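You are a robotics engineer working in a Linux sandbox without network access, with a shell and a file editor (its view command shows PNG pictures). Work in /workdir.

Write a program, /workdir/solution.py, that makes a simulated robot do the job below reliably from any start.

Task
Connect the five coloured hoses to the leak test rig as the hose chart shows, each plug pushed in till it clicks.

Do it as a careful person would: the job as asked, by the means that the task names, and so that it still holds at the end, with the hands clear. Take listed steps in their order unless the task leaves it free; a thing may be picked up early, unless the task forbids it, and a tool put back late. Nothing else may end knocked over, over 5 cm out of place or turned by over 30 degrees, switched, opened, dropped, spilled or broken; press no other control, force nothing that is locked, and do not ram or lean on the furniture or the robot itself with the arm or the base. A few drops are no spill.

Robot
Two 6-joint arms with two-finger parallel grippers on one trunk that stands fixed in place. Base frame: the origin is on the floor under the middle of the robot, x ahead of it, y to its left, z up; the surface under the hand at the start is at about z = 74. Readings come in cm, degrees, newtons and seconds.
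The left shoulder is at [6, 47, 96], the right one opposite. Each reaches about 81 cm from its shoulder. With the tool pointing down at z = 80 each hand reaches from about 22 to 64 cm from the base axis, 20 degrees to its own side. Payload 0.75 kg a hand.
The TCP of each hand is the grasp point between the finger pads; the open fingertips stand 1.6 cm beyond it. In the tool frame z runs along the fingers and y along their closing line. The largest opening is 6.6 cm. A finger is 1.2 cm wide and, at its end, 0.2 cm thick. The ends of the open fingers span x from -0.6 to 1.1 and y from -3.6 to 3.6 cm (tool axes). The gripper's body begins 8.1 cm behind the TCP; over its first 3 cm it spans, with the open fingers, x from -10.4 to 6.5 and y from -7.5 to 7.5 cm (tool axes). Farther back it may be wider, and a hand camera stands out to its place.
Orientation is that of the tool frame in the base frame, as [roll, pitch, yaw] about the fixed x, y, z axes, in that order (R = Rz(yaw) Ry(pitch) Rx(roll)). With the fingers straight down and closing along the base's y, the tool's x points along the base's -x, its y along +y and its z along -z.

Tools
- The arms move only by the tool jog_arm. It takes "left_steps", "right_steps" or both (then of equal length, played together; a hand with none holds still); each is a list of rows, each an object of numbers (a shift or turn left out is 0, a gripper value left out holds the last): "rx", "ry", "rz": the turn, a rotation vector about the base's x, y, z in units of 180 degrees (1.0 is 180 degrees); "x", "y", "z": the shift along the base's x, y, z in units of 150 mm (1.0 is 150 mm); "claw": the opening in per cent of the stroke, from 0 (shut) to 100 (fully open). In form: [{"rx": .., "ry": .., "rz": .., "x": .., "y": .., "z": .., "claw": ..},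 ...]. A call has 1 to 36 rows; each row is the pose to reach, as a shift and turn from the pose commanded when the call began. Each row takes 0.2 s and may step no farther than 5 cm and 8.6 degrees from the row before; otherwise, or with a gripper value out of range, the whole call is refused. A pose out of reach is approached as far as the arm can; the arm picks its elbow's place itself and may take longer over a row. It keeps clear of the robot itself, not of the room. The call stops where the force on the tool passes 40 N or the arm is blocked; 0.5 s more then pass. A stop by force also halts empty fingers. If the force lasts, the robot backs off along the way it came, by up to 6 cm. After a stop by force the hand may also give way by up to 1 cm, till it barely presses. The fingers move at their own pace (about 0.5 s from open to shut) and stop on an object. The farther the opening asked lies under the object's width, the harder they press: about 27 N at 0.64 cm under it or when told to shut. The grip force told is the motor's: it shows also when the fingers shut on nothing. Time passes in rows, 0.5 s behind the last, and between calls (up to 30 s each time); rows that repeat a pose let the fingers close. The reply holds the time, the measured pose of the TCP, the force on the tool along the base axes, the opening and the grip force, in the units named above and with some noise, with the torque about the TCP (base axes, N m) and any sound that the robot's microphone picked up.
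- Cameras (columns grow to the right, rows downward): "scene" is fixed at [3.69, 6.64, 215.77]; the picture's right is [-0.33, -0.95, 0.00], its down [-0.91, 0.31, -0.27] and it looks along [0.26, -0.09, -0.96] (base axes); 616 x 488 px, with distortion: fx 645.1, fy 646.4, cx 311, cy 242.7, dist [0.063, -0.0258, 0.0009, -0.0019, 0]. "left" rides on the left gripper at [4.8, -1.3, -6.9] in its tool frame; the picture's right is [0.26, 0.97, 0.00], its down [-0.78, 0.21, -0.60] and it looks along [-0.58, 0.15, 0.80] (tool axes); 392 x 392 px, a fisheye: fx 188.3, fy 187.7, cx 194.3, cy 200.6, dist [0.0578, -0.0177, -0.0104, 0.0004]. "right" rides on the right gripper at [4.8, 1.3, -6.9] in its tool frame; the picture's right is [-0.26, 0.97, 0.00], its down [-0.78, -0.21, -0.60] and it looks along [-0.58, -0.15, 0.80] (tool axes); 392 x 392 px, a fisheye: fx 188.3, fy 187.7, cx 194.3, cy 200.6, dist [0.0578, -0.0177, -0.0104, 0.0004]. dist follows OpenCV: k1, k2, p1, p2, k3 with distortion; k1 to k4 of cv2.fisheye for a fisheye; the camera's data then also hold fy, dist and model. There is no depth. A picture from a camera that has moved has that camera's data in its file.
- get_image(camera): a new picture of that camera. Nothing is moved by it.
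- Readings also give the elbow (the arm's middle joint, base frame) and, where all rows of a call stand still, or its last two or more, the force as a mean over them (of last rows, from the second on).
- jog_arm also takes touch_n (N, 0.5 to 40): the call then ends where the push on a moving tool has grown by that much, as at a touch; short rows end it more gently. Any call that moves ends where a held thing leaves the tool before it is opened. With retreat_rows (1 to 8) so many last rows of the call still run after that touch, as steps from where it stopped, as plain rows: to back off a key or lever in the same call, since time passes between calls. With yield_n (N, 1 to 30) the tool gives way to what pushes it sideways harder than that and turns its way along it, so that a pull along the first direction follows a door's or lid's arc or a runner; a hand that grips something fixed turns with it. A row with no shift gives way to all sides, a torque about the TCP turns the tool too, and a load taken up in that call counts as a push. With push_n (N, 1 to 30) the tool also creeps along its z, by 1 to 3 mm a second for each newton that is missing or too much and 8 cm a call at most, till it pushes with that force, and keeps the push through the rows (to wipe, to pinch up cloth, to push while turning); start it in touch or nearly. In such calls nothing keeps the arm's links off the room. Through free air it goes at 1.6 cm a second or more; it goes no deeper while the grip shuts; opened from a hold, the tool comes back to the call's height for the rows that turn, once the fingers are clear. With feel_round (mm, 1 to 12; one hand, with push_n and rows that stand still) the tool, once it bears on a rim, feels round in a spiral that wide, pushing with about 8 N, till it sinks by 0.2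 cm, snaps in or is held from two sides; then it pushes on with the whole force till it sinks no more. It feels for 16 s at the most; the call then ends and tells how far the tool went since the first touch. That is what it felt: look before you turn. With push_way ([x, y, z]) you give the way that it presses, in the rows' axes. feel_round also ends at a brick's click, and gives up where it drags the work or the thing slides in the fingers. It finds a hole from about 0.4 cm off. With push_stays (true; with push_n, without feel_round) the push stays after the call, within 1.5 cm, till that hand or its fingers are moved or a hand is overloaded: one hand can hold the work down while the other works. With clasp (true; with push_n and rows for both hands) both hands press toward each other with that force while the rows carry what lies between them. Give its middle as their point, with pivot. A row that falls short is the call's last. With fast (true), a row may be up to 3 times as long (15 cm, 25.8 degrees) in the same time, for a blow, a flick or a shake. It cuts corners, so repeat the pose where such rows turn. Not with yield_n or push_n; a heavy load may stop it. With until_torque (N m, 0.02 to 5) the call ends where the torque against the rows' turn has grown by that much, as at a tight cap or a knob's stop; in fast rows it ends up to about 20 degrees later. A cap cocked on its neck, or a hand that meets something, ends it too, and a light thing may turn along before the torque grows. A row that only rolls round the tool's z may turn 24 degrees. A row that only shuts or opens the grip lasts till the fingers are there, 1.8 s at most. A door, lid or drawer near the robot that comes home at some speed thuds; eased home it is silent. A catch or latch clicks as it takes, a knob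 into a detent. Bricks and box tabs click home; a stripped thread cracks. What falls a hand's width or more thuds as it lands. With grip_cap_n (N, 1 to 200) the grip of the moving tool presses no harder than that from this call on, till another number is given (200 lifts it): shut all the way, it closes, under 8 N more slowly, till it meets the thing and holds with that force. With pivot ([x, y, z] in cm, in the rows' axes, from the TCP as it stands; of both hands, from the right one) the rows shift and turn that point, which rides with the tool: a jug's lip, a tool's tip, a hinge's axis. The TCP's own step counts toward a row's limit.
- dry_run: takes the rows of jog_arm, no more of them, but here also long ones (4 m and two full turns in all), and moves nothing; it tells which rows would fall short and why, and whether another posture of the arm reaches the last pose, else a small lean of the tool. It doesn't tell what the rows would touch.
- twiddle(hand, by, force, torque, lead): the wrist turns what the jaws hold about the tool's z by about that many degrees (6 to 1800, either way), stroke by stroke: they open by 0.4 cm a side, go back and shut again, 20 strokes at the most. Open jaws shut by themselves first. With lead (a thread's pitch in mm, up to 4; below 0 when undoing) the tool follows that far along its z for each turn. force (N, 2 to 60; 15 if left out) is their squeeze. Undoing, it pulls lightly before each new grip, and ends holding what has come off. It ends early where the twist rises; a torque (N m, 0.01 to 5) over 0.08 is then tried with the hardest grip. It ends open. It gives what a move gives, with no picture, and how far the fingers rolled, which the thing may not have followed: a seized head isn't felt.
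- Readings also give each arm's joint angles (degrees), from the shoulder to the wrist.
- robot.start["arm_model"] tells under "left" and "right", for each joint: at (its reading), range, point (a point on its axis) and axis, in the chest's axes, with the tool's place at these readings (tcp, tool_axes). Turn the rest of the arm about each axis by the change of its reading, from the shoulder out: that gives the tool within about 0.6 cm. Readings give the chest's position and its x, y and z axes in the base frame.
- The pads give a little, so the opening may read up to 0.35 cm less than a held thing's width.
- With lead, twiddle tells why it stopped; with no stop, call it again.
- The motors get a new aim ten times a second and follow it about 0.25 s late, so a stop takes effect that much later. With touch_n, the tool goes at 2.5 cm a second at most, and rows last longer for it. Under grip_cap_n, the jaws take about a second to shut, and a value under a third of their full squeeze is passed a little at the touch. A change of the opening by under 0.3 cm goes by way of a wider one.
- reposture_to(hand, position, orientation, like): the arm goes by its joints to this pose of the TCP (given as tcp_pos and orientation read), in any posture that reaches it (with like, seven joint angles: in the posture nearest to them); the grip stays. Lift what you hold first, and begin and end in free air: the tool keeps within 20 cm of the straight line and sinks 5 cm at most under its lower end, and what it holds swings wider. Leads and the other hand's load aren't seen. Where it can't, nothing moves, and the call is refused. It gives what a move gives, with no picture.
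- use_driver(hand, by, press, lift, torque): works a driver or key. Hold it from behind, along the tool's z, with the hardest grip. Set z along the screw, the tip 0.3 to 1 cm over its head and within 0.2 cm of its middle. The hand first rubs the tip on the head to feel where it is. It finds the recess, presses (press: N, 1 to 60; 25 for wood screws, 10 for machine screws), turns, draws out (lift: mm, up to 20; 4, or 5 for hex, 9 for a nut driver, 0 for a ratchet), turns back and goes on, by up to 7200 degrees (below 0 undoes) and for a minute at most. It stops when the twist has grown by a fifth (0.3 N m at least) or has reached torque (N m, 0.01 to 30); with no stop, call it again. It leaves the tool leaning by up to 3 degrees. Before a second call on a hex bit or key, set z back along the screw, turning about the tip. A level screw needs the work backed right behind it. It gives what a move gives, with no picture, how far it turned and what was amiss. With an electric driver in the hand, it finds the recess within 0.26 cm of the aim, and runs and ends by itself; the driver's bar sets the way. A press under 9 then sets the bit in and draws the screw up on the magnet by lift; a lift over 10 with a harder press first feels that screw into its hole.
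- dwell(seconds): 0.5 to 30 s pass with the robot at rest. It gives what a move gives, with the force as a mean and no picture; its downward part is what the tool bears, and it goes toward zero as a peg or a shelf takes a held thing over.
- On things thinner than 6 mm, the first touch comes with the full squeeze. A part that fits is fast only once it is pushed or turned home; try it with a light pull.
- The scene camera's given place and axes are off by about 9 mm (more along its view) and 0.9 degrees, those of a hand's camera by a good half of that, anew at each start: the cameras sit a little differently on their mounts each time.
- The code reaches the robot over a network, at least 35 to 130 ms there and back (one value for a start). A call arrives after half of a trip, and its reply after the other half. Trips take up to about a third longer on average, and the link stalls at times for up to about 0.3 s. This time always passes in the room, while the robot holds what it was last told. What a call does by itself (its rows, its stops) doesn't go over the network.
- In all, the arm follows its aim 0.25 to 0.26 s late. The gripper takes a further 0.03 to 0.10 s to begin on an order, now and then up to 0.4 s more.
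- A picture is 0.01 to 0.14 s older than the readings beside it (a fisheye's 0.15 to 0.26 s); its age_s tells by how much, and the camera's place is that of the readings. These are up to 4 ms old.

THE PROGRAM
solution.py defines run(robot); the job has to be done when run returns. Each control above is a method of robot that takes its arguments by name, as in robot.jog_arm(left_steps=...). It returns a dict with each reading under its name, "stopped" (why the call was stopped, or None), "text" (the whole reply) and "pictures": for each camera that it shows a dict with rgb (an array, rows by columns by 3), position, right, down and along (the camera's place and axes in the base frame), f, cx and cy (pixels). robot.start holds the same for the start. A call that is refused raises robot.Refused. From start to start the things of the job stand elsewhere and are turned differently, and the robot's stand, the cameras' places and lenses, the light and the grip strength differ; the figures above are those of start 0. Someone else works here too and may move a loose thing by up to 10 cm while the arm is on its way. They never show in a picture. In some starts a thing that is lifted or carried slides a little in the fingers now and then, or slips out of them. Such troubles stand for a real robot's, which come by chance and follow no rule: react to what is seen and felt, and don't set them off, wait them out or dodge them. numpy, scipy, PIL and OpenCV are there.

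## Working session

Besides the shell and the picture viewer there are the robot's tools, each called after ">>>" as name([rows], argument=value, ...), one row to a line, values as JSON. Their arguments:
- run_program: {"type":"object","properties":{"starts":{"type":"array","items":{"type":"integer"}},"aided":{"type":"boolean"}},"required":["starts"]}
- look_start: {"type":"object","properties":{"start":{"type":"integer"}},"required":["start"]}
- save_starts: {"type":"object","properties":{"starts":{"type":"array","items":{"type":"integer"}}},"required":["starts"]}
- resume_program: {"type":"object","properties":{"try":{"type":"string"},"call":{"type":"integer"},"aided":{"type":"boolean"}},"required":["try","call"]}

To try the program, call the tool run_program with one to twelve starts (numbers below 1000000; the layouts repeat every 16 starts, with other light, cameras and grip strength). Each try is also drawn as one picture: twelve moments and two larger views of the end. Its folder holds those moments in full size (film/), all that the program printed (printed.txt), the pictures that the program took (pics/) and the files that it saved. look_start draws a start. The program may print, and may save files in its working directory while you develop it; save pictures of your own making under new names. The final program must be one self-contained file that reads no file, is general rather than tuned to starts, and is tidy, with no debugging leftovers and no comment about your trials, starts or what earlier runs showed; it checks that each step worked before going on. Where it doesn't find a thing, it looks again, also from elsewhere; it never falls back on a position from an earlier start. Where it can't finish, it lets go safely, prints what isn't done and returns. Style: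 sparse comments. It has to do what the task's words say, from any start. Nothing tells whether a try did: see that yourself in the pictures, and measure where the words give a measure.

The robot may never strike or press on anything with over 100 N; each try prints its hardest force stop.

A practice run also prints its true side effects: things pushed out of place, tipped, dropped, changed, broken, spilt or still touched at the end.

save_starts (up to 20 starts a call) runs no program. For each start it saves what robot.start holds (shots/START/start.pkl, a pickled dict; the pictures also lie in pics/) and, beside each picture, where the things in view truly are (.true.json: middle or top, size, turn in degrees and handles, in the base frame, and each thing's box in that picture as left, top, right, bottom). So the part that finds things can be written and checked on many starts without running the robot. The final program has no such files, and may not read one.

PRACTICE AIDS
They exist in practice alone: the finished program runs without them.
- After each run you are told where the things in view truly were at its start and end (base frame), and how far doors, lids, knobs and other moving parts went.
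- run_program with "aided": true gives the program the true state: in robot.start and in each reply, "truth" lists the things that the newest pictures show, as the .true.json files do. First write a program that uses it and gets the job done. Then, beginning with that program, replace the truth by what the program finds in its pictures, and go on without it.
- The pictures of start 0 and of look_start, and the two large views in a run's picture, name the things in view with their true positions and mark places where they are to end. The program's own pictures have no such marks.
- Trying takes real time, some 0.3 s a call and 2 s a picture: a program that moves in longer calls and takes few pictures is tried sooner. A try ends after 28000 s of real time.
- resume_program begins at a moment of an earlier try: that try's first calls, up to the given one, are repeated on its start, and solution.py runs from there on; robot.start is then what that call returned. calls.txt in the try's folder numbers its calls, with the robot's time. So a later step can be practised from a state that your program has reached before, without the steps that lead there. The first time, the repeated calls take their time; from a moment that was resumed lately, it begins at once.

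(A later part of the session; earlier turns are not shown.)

View /workdir/v/a.png

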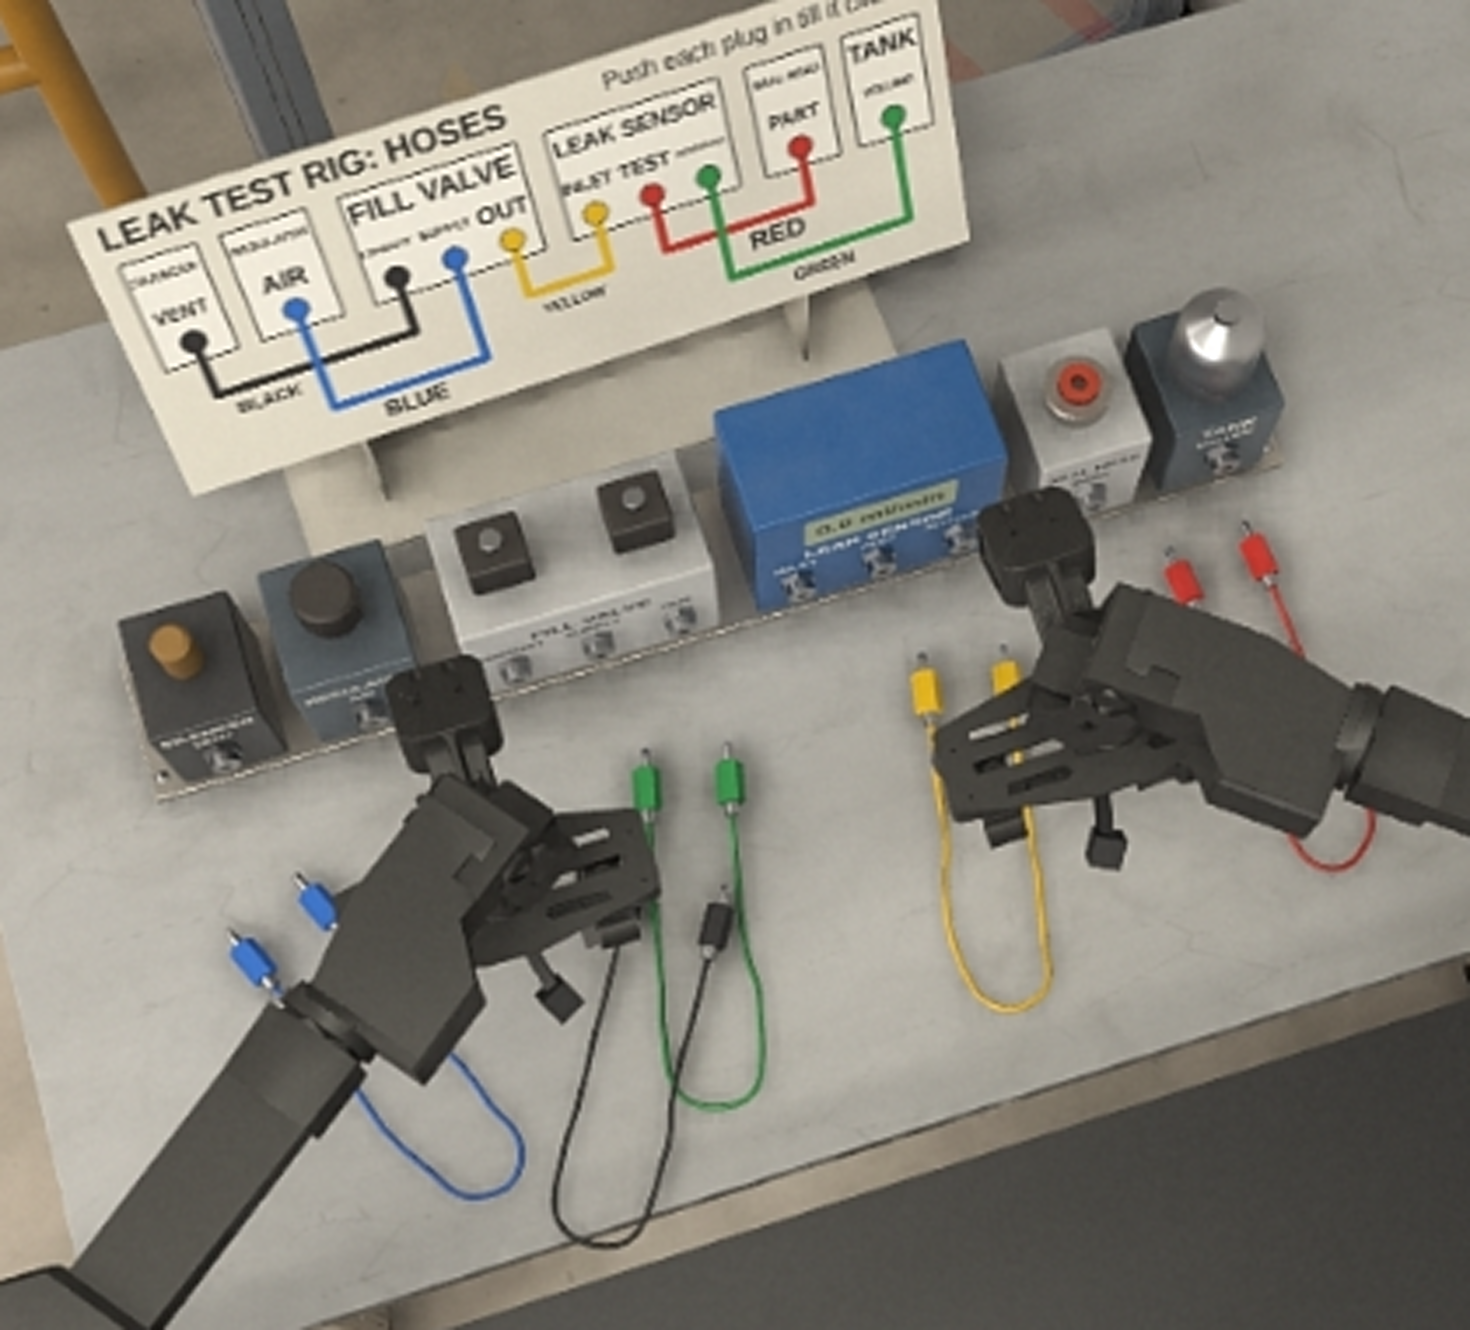

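View /workdir/v/m0.png

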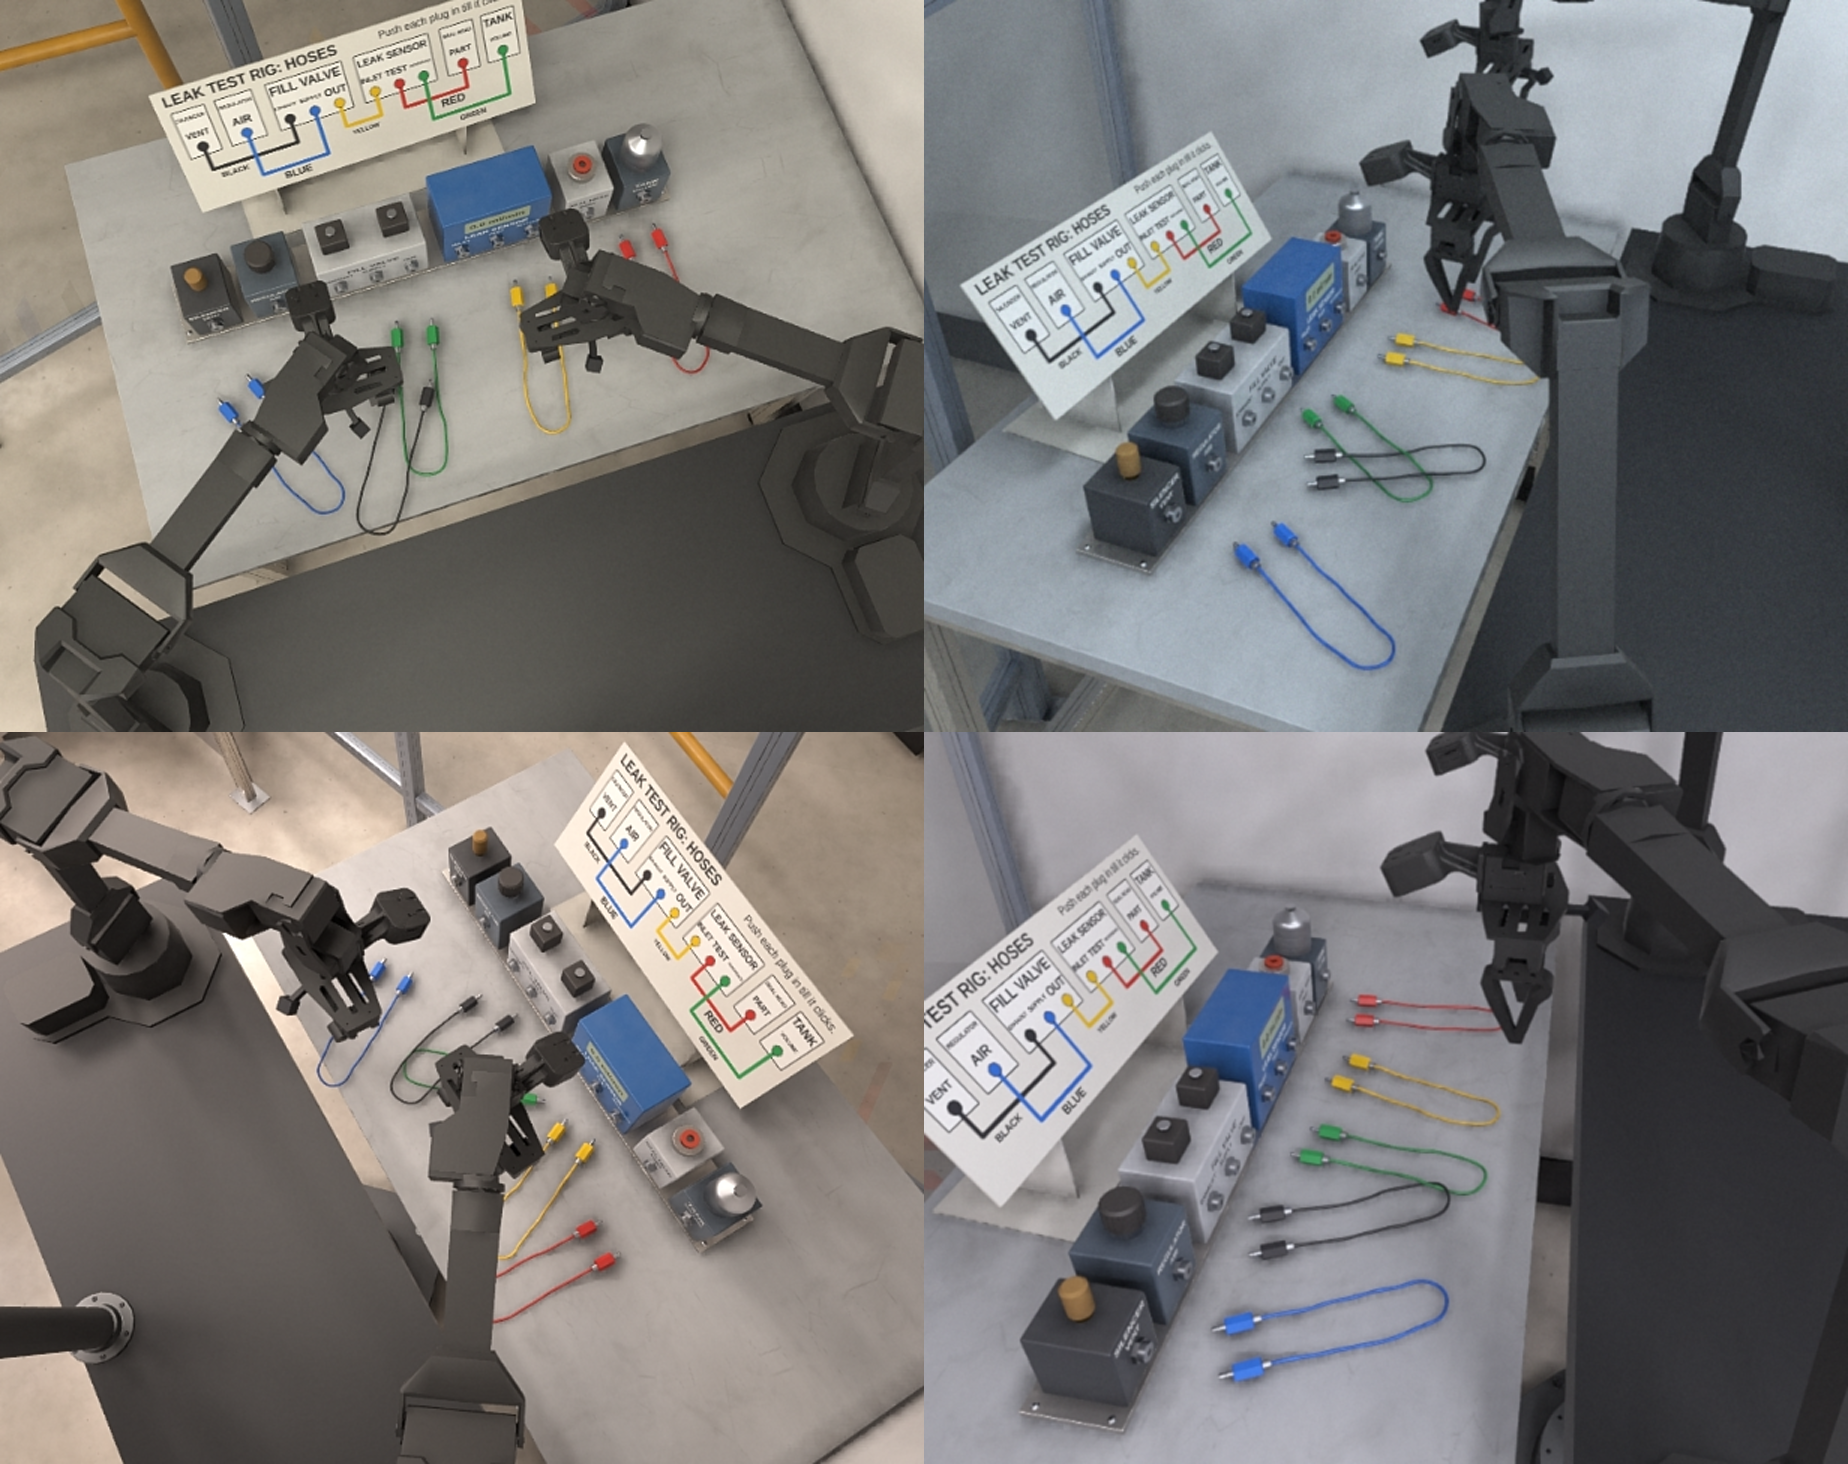

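View /workdir/v/m1.png

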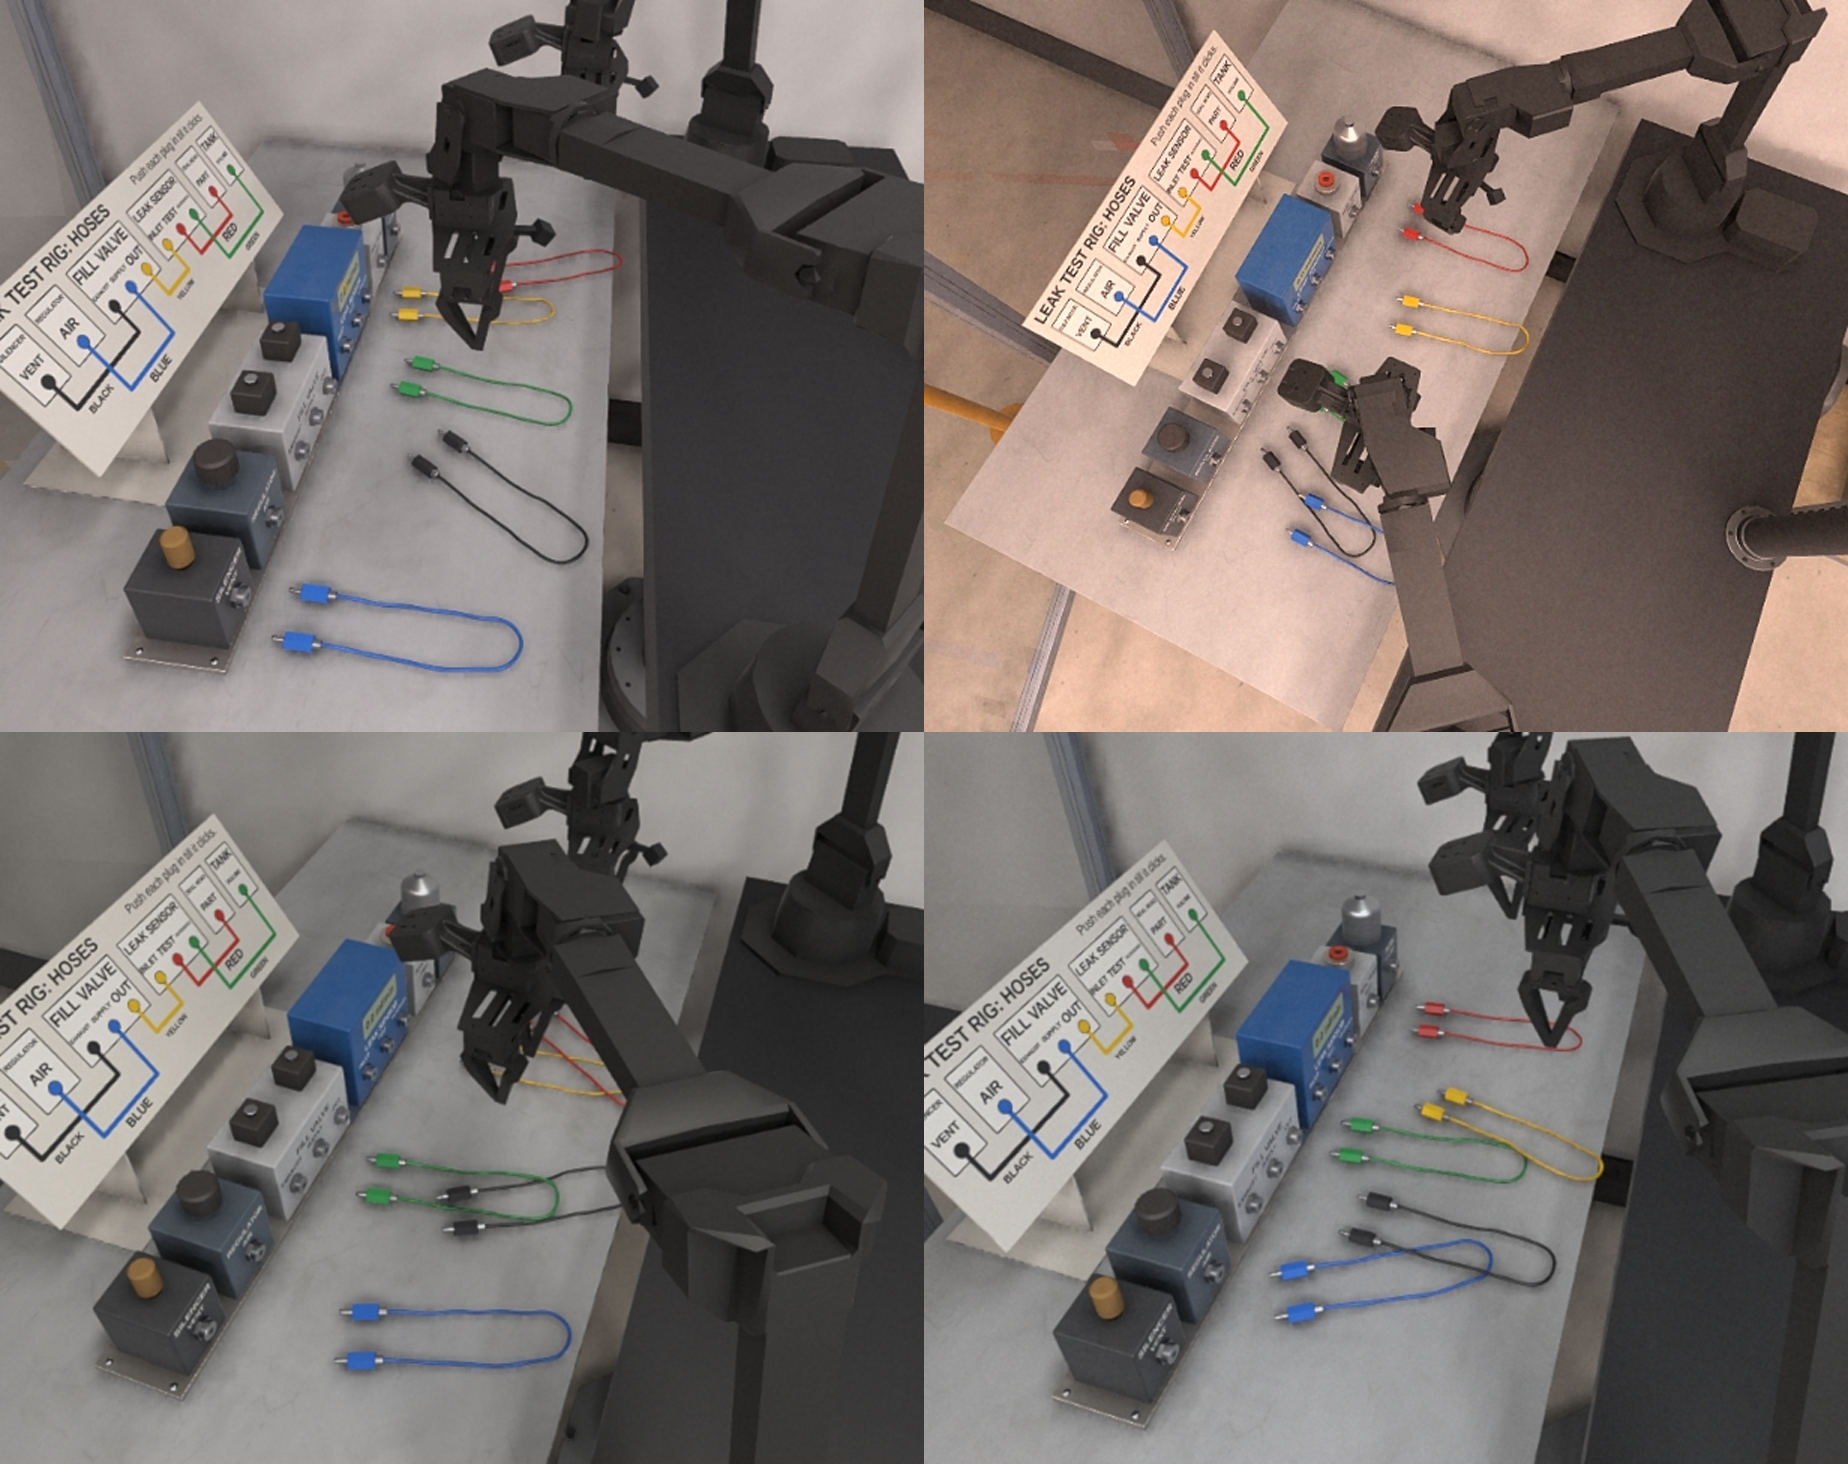

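View /workdir/v/m2.png

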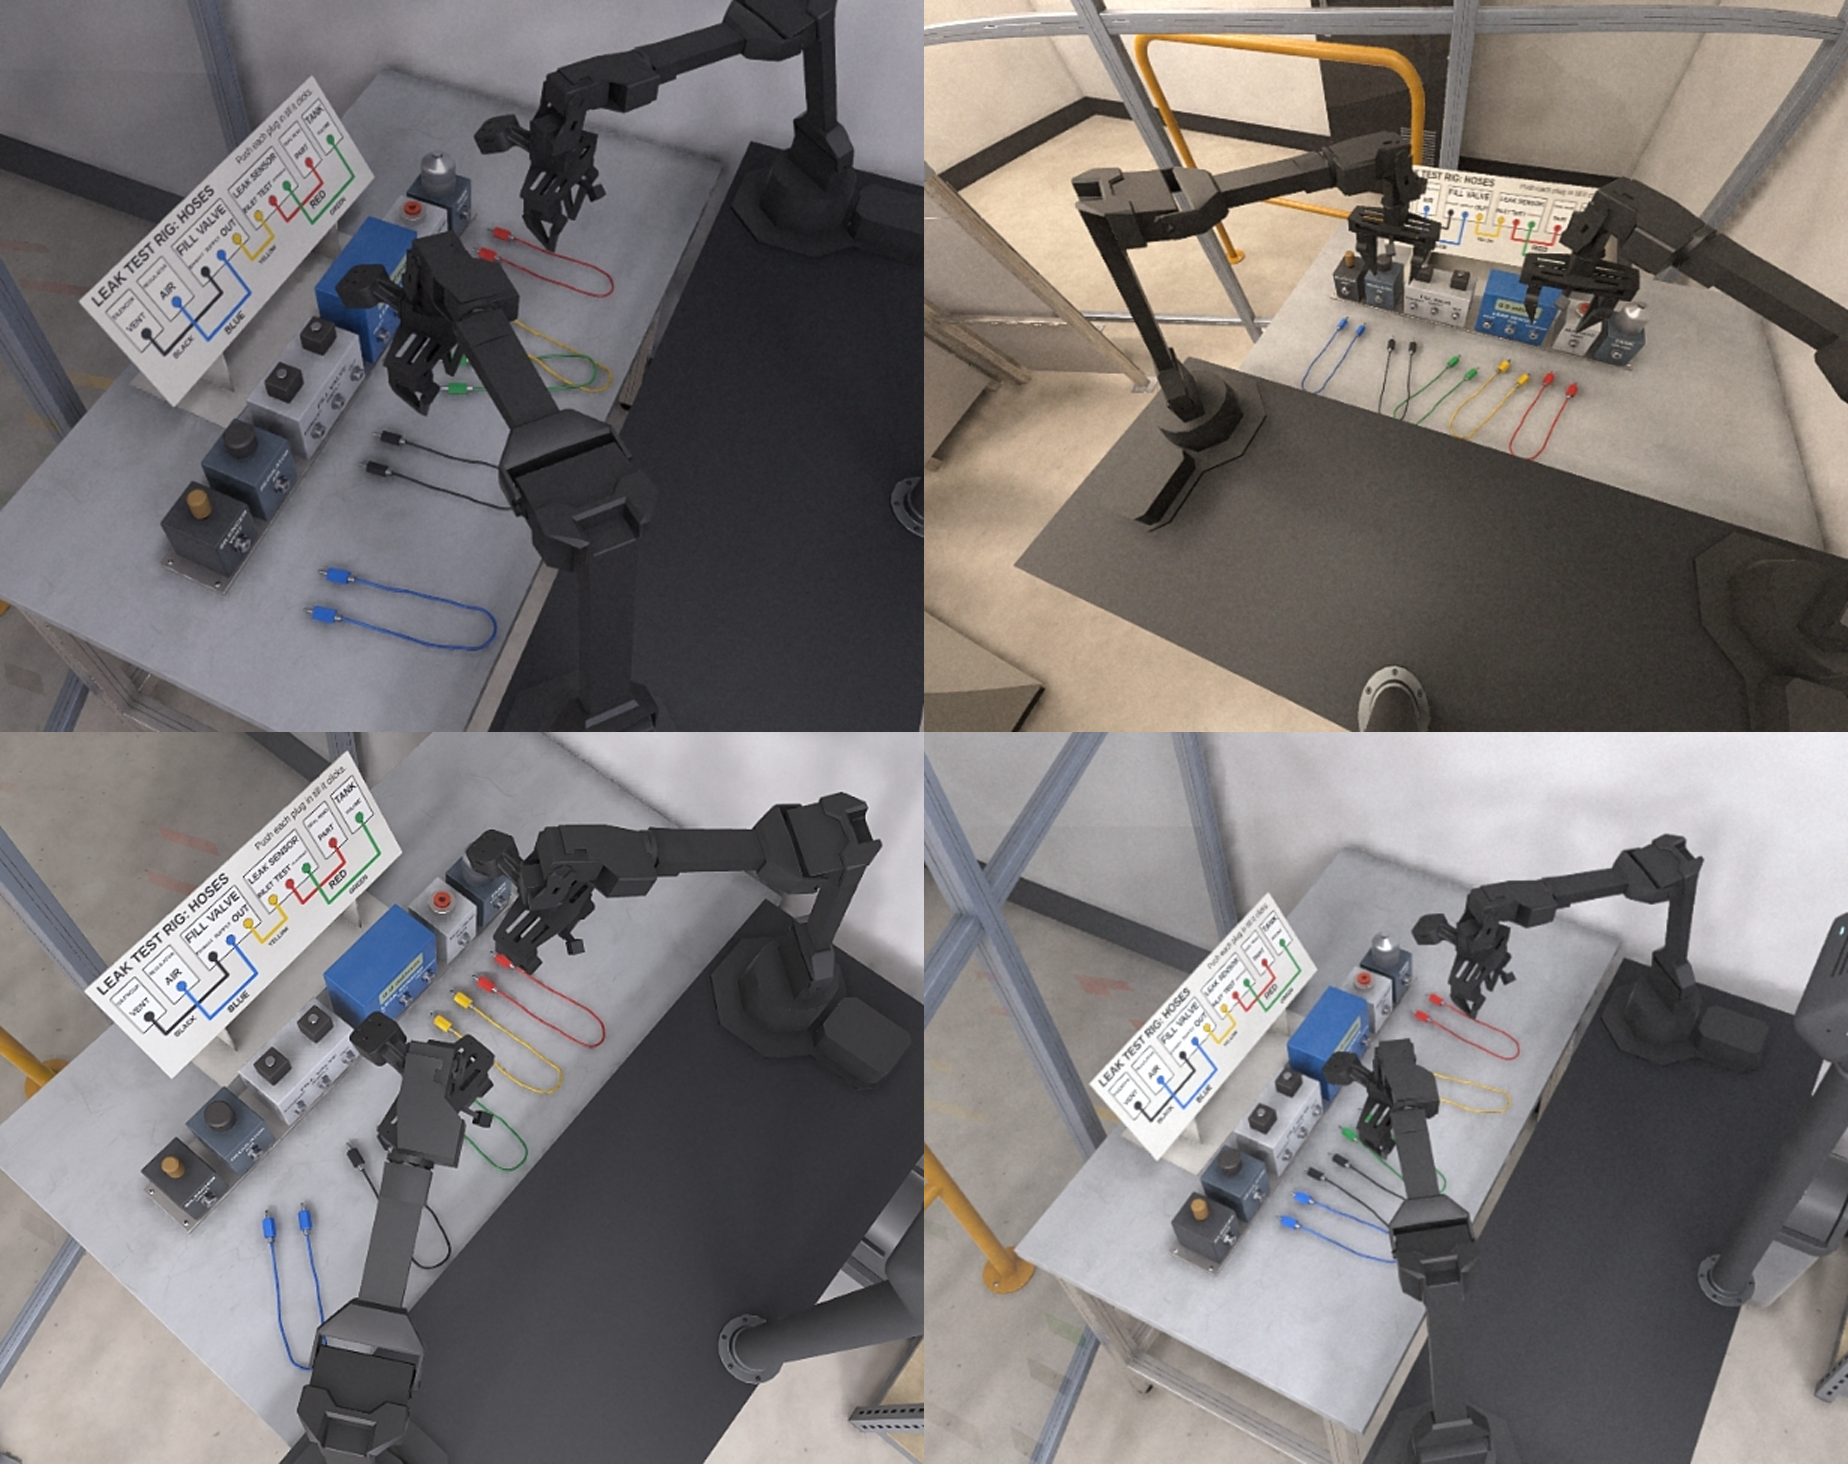

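View /workdir/v/m3.png

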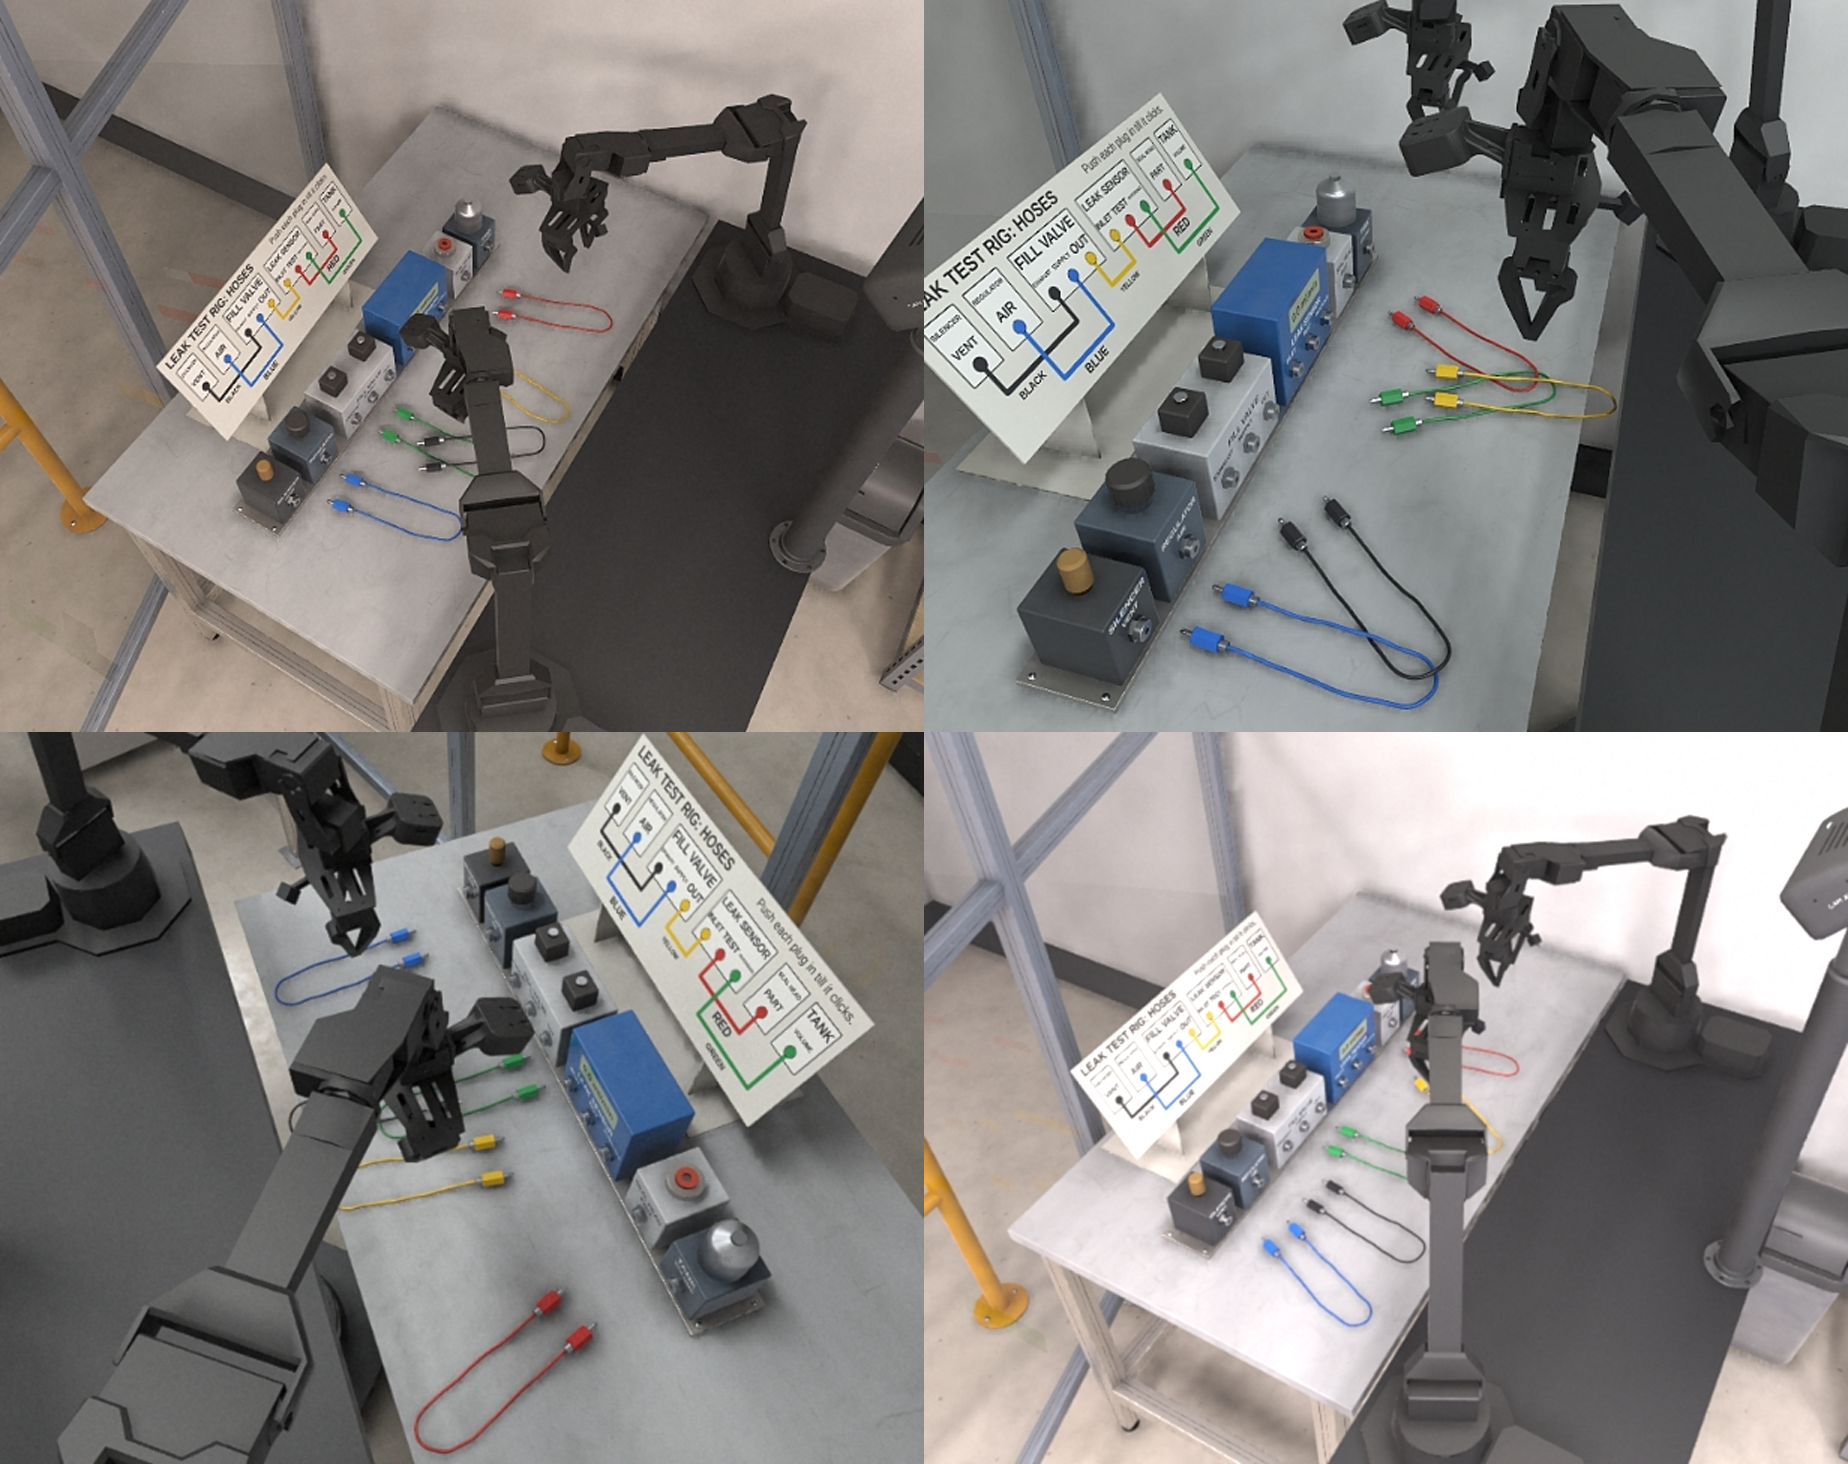

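```bash
cd /workdir; python3 -c "
import json,pickle,numpy as np
for i in range(16):
    th={}
    for c in ('scene','left','right'):
        for t in json.load(open(f'shots/{i}/pics/000_{c}.true.json'))['things']:
            th[(t['name'],tuple(t.get('centre',[])))]=t
    d=pickle.load(open(f'shots/{i}/start.pkl','rb'))
    p=d['pictures']['scene']
    print(i,p['position'],p['f'],p['model'],p['rgb'].shape,d['pictures']['left']['f'],d['pictures']['right']['f'],d['pictures']['left']['rgb'].shape,d['chest position'],d['left_tcp_pos'],d['right_tcp_pos'], d['arm_model']['left']['point'][1])
    print('   ',' | '.join(f\"{k[0][:3]} {t['centre']} {t['yaw']+90:.0f} {t['tilt']}\" for k,t in th.items() if 'plug' in k[0]))
    print('   ',set(k[0] for k in th if 'hose' not in k[0]))
"
```

```text
0 [  3.69   6.64 215.77] 645.1 radial (488, 616, 3) 188.3 188.3 (392, 392, 3) [0.0, 0.01, 96.0] [32.87, 13.08, 102.27] [31.29, -16.46, 105.56] [6.0, 47.0, 0.0]
    bla [40.6, 7.2, 74.8] -30 90 | bla [37.8, 2.0, 74.8] -32 90 | blu [44.6, 30.7, 74.8] 23 90 | blu [46.8, 25.8, 74.8] 23 90 | yel [48.7, -15.8, 74.8] -12 90 | yel [47.5, -21.1, 74.8] -12 90 | red [50.7, -34.5, 74.8] 2 90 | red [50.9, -39.9, 74.8] 2 90 | gre [47.9, 3.6, 74.8] -13 90 | gre [46.7, -1.6, 74.8] -14 90
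    set()
1 [  3.64  92.54 158.82] 645.1 radial (488, 616, 3) 188.3 188.3 (392, 392, 3) [-0.01, 0.01, 95.98] [28.08, 7.1, 106.66] [33.49, -30.68, 108.96] [6.0, 47.0, 0.0]
    bla [44.2, 8.1, 74.8] 30 90 | bla [46.6, 3.4, 74.8] 25 90 | blu [47.7, 22.8, 74.8] -29 90 | blu [45.0, 18.1, 74.8] -29 90 | yel [45.8, -21.1, 74.8] 4 90 | yel [46.2, -26.5, 74.8] 4 90 | red [42.6, -38.2, 74.8] -14 90 | red [41.3, -43.4, 74.8] -14 90 | gre [51.5, -3.5, 74.8] -32 90 | gre [48.6, -8.1, 74.8] -29 90
    set()
2 [ 23.64 -23.99 181.03] 458.8 radial (488, 616, 3) 188.3 188.3 (392, 392, 3) [0.0, 0.01, 95.99] [26.35, 12.14, 109.64] [34.39, -7.44, 102.15] [6.0, 47.0, 0.0]
    bla [47.8, 19.1, 74.8] 7 90 | bla [51.3, 13.0, 74.8] 6 90 | blu [37.4, 32.6, 74.8] 30 90 | blu [40.1, 27.9, 74.8] 30 90 | yel [48.5, -7.3, 74.8] 22 90 | yel [50.5, -12.3, 74.8] 22 90 | red [44.2, -22.5, 74.8] -3 90 | red [43.9, -27.9, 74.8] -3 90 | gre [50.9, 3.8, 74.8] -38 90 | gre [47.5, -0.4, 74.8] -40 90
    set()
3 [ 25.85  73.34 147.44] 556.0 radial (488, 616, 3) 188.3 188.3 (392, 392, 3) [0.01, -0.0, 96.01] [26.19, 12.6, 107.72] [26.92, -10.55, 109.16] [6.0, 47.0, 0.0]
    bla [49.8, 16.6, 74.8] 26 90 | bla [51.5, 11.6, 74.8] 24 90 | blu [47.8, 31.2, 74.8] 28 90 | blu [50.4, 26.4, 74.8] 28 90 | yel [49.2, -13.5, 74.8] -13 90 | yel [47.9, -18.8, 74.8] -13 90 | red [49.6, -28.9, 74.8] 7 90 | red [50.3, -34.2, 74.8] 7 90 | gre [49.6, 1.5, 74.8] 0 90 | gre [48.4, -3.4, 74.8] -4 90
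    set()
4 [ 29.12  79.06 147.95] 536.9 radial (488, 616, 3) 188.3 188.3 (392, 392, 3) [-0.01, -0.01, 96.01] [36.26, 20.78, 102.37] [28.1, -6.41, 105.73] [6.0, 47.0, 0.0]
    bla [43.3, 15.8, 74.8] -33 90 | bla [40.4, 11.3, 74.8] -33 90 | blu [51.0, 40.0, 74.8] 0 90 | blu [51.0, 34.6, 74.8] 0 90 | yel [51.3, -12.5, 74.8] 7 90 | yel [52.0, -17.8, 74.8] 7 90 | red [38.6, -21.6, 74.8] 28 90 | red [41.1, -26.4, 74.8] 28 90 | gre [47.8, 3.1, 74.8] -8 90 | gre [47.0, -2.2, 74.8] -8 90
    set()
5 [ 23.78  25.37 181.87] 440.6 radial (488, 616, 3) 188.3 188.3 (392, 392, 3) [0.0, -0.0, 95.98] [32.49, 14.17, 102.28] [36.74, -19.86, 102.29] [6.0, 47.0, 0.0]
    bla [49.8, 20.0, 74.8] -24 90 | bla [47.6, 15.1, 74.8] -24 90 | blu [39.8, 28.8, 74.8] -1 90 | blu [40.5, 22.9, 74.8] 2 90 | yel [40.0, -9.8, 74.8] 12 90 | yel [41.2, -15.1, 74.8] 12 90 | red [46.6, -27.1, 74.8] 4 90 | red [47.0, -32.5, 74.8] 4 90 | gre [47.4, 8.2, 74.8] -10 90 | gre [46.4, 2.9, 74.8] -10 90
    set()
6 [ 19.04  64.35 156.19] 566.3 radial (488, 616, 3) 188.3 188.3 (392, 392, 3) [-0.01, -0.0, 96.0] [33.61, 11.01, 102.26] [32.14, -14.76, 102.33] [6.0, 47.0, 0.0]
    bla [37.9, 10.9, 74.8] 27 90 | bla [40.3, 6.7, 74.8] 33 90 | blu [42.2, 29.5, 74.8] 21 90 | blu [44.1, 24.5, 74.8] 21 90 | yel [45.4, -14.4, 74.8] -1 90 | yel [46.1, -19.8, 74.8] 6 90 | red [42.7, -25.5, 74.8] -28 90 | red [40.3, -29.9, 74.8] -31 90 | gre [49.1, 10.2, 74.8] 13 90 | gre [50.2, 5.0, 74.8] 13 90
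    set()
7 [ 21.64  68.52 152.55] 589.9 radial (488, 616, 3) 188.3 188.3 (392, 392, 3) [0.0, 0.01, 95.99] [27.55, 9.01, 108.34] [36.83, -19.63, 102.29] [6.0, 47.0, 0.0]
    bla [45.1, 12.1, 74.8] 0 90 | bla [45.0, 6.6, 74.8] 0 90 | blu [47.8, 23.3, 74.8] 31 90 | blu [50.6, 18.7, 74.8] 31 90 | yel [43.3, -9.8, 74.8] -10 90 | yel [41.3, -13.5, 74.8] -8 90 | red [48.7, -25.4, 74.8] 8 90 | red [49.4, -30.8, 74.8] 8 90 | gre [50.7, 0.8, 74.8] 8 90 | gre [51.2, -4.6, 74.8] 8 90
    set()
8 [  4.13  79.69 190.72] 645.1 radial (488, 616, 3) 188.3 188.3 (392, 392, 3) [-0.02, 0.02, 96.0] [36.46, 20.43, 102.27] [33.92, -9.72, 102.16] [6.0, 47.0, 0.0]
    bla [47.9, 19.4, 74.8] 7 90 | bla [48.6, 14.0, 74.8] 7 90 | blu [43.7, 41.1, 74.8] 11 90 | blu [44.7, 35.8, 74.8] 11 90 | yel [45.3, -9.3, 74.8] -4 90 | yel [44.3, -14.4, 74.8] -9 90 | red [51.0, -25.2, 74.8] -2 90 | red [50.8, -30.6, 74.8] -2 90 | gre [43.7, 2.1, 74.8] 24 90 | gre [46.0, -2.7, 74.8] 26 90
    set()
9 [-13.17   2.56 148.52] 242.3 radial (488, 616, 3) 188.3 188.3 (392, 392, 3) [0.01, -0.01, 96.0] [36.94, 19.53, 102.33] [33.95, -9.29, 102.19] [6.0, 47.0, 0.0]
    bla [41.1, 22.0, 74.8] 10 90 | bla [42.1, 16.7, 74.8] 11 90 | blu [43.7, 36.6, 74.8] -7 90 | blu [43.1, 31.2, 74.8] -7 90 | yel [43.3, -5.8, 74.8] -26 90 | yel [40.9, -10.7, 74.8] -26 90 | red [43.1, -16.2, 74.8] -17 90 | red [41.5, -21.3, 74.8] -17 90 | gre [40.9, 5.8, 74.8] -24 90 | gre [38.8, 1.0, 74.8] -29 90
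    set()
10 [  2.87  34.23 212.98] 605.3 radial (488, 616, 3) 188.3 188.3 (392, 392, 3) [-0.0, 0.02, 96.0] [27.33, 9.86, 108.96] [31.46, -16.1, 110.66] [6.0, 47.0, 0.0]
    bla [40.9, 14.0, 74.8] -18 90 | bla [39.3, 8.9, 74.8] -18 90 | blu [43.2, 30.5, 74.8] -37 90 | blu [40.0, 26.1, 74.8] -37 90 | yel [45.8, -12.1, 74.8] 3 90 | yel [46.0, -17.5, 74.8] 3 90 | red [45.0, -22.3, 74.8] 7 90 | red [45.6, -27.7, 74.8] 7 90 | gre [41.9, -0.7, 74.8] -4 90 | gre [41.6, -6.1, 74.8] -4 90
    set()
11 [ -5.65  82.69 228.96] 645.1 radial (488, 616, 3) 188.3 188.3 (392, 392, 3) [-0.01, 0.01, 96.0] [33.76, 10.44, 102.19] [31.53, -16.03, 109.38] [6.0, 47.0, 0.0]
    bla [51.7, 8.5, 74.8] -3 90 | bla [49.0, 3.9, 74.8] -7 90 | blu [50.9, 19.3, 74.8] 3 90 | blu [51.2, 13.9, 74.8] 3 90 | yel [46.8, -16.1, 74.8] 9 90 | yel [47.6, -21.4, 74.8] 9 90 | red [51.0, -34.5, 74.8] -6 90 | red [50.4, -39.9, 74.8] -6 90 | gre [50.3, -2.1, 74.8] -13 90 | gre [48.9, -7.3, 74.8] -17 90
    set()
12 [ -8.94  81.59 231.49] 645.1 radial (488, 616, 3) 188.3 188.3 (392, 392, 3) [0.0, -0.01, 96.02] [32.3, 14.44, 104.65] [31.1, -16.9, 108.95] [6.0, 47.0, 0.0]
    bla [40.6, 14.1, 74.8] 39 90 | bla [43.8, 9.8, 74.8] 40 90 | blu [50.7, 28.7, 74.8] 10 90 | blu [51.7, 23.4, 74.8] 10 90 | yel [46.7, -7.6, 74.8] -7 90 | yel [46.0, -13.0, 74.8] -7 90 | red [46.6, -22.9, 74.8] 19 90 | red [48.4, -28.0, 74.8] 19 90 | gre [51.0, 12.5, 74.8] 4 90 | gre [51.4, 7.1, 74.8] 4 90
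    set()
13 [ 21.36  66.79 147.98] 575.8 radial (488, 616, 3) 188.3 188.3 (392, 392, 3) [0.03, -0.01, 96.01] [27.27, 9.88, 108.22] [44.68, -31.89, 102.28] [6.0, 47.0, 0.0]
    bla [49.0, 11.5, 74.8] -37 90 | bla [45.6, 7.3, 74.8] -39 90 | blu [52.3, 25.5, 74.8] -4 90 | blu [51.5, 20.1, 74.8] -4 90 | yel [38.6, -13.6, 74.8] 5 89 | yel [39.8, -19.0, 74.9] 5 87 | red [48.5, -28.4, 74.8] -32 90 | red [45.8, -33.1, 74.8] -28 90 | gre [42.4, -7.6, 74.8] 34 90 | gre [45.3, -12.1, 74.8] 33 90
    set()
14 [ 23.94 -50.7  170.18] 521.0 radial (488, 616, 3) 188.3 188.3 (392, 392, 3) [0.0, -0.0, 96.01] [33.6, 11.11, 104.42] [32.2, -14.57, 102.3] [6.0, 47.0, 0.0]
    bla [40.7, 6.3, 74.8] -8 90 | bla [40.2, 0.9, 74.8] -7 90 | blu [44.7, 32.6, 74.8] 3 90 | blu [44.9, 27.2, 74.8] 3 90 | yel [43.5, -6.5, 74.8] -10 90 | yel [42.6, -11.8, 74.8] -10 90 | red [42.8, -29.3, 74.8] 18 90 | red [44.4, -34.4, 74.8] 18 90 | gre [52.2, 4.1, 74.8] -1 90 | gre [52.1, -1.3, 74.8] -1 90
    set()
15 [-18.56 101.36 208.05] 645.1 radial (488, 616, 3) 188.3 188.3 (392, 392, 3) [-0.02, -0.01, 96.0] [28.41, 5.38, 108.66] [29.33, -19.84, 109.99] [6.0, 47.0, 0.0]
    bla [47.0, 16.2, 74.8] -7 90 | bla [46.3, 10.8, 74.8] -7 90 | blu [48.7, 27.2, 74.8] -20 90 | blu [46.9, 22.1, 74.8] -20 90 | yel [44.7, -20.0, 74.8] -31 90 | yel [42.0, -24.6, 74.8] -31 90 | red [50.7, -27.7, 74.8] 10 90 | red [51.6, -33.0, 74.8] 10 90 | gre [50.6, 3.4, 74.8] 5 90 | gre [51.1, -2.0, 74.8] 5 90
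    set()
```

```bash
cd /workdir; cat > geo.py <<'E'
import numpy as np, cv2, pickle, json
def axes(c): 
    R=np.array([c['right'],c['down'],c['along']],float); u,_,v=np.linalg.svd(R); return u@v
def proj_cam(c,q):
    q=np.asarray(q,float); d=np.asarray(c['dist'])
    if c['model']=='fisheye':
        r=np.hypot(q[...,0],q[...,1])+1e-12; t=np.arctan2(r,q[...,2]); t2=t*t
        s=t*(1+t2*(d[0]+t2*(d[1]+t2*(d[2]+t2*d[3]))))/r
        x,y=q[...,0]*s,q[...,1]*s
    else:
        a,b=q[...,0]/q[...,2],q[...,1]/q[...,2]; r2=a*a+b*b
        s=1+r2*(d[0]+r2*(d[1]+r2*d[4]))
        x=a*s+2*d[2]*a*b+d[3]*(r2+2*a*a); y=b*s+d[2]*(r2+2*b*b)+2*d[3]*a*b
    return np.stack([c['cx']+c['f']*x,c['cy']+c['fy']*y],-1)
def proj(c,P): return proj_cam(c,(np.asarray(P,float)-c['position'])@axes(c).T)
def rays_cam(c,uv):
    uv=np.asarray(uv,float).reshape(-1,1,2); K=np.array([[c['f'],0,c['cx']],[0,c['fy'],c['cy']],[0,0,1]])
    if c['model']=='fisheye':
        d=c['dist']; xy=(uv[:,0]-[c['cx'],c['cy']])/[c['f'],c['fy']]; r=np.hypot(*xy.T)+1e-12; t=r.copy()
        for _ in range(30):
            t2=t*t; t=r/(1+t2*(d[0]+t2*(d[1]+t2*(d[2]+t2*d[3]))))
        return np.c_[xy*(np.sin(t)/r)[:,None],np.cos(t)]
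    n=cv2.undistortPoints(uv,K,np.asarray(c['dist'],float))[:,0]
    q=np.c_[n,np.ones(len(n))]; return q/np.linalg.norm(q,axis=1)[:,None]
def rays(c,uv): return rays_cam(c,uv)@axes(c)
def on_z(c,uv,z):
    d=rays(c,uv); return c['position']+d*((z-c['position'][2])/d[:,2])[:,None]
def ortho(c,z,x0=15,x1=85,y0=-50,y1=50,s=10):
    X,Y=np.meshgrid(np.arange(x1,x0,-1/s),np.arange(y1,y0,-1/s),indexing='ij')
    uv=proj(c,np.stack([X,Y,0*X+z],-1)).astype('f4')
    return cv2.remap(c['rgb'],uv[...,0],uv[...,1],cv2.INTER_CUBIC)
def start(i): return pickle.load(open(f'/workdir/shots/{i}/start.pkl','rb'))
def save(n,rgb): cv2.imwrite(f'/workdir/v/{n}.png',rgb[...,::-1] if rgb.ndim==3 else rgb)
def grid(ims,n):
    ims=list(ims)
    while len(ims)%n: ims.append(0*ims[0])
    return np.vstack([np.hstack(ims[i:i+n]) for i in range(0,len(ims),n)])
def up(im,k): return cv2.resize(im,None,fx=k,fy=k,interpolation=cv2.INTER_CUBIC)
E
python3 -c "
from geo import *
ims=[]
for i in range(16):
    im=ortho(start(i)['pictures']['scene'],74.4,30,75,-50,50,4.5).copy()
    for x in (50,60,70): cv2.line(im,(0,int((75-x)*4.5)),(450,int((75-x)*4.5)),(255,0,255),1)
    for y in (-30,0,30): cv2.line(im,(int((50-y)*4.5),0),(int((50-y)*4.5),400),(255,0,255),1)
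    ims.append(im)
save('a',grid(ims,3))
"
```

```text
(no output)
```

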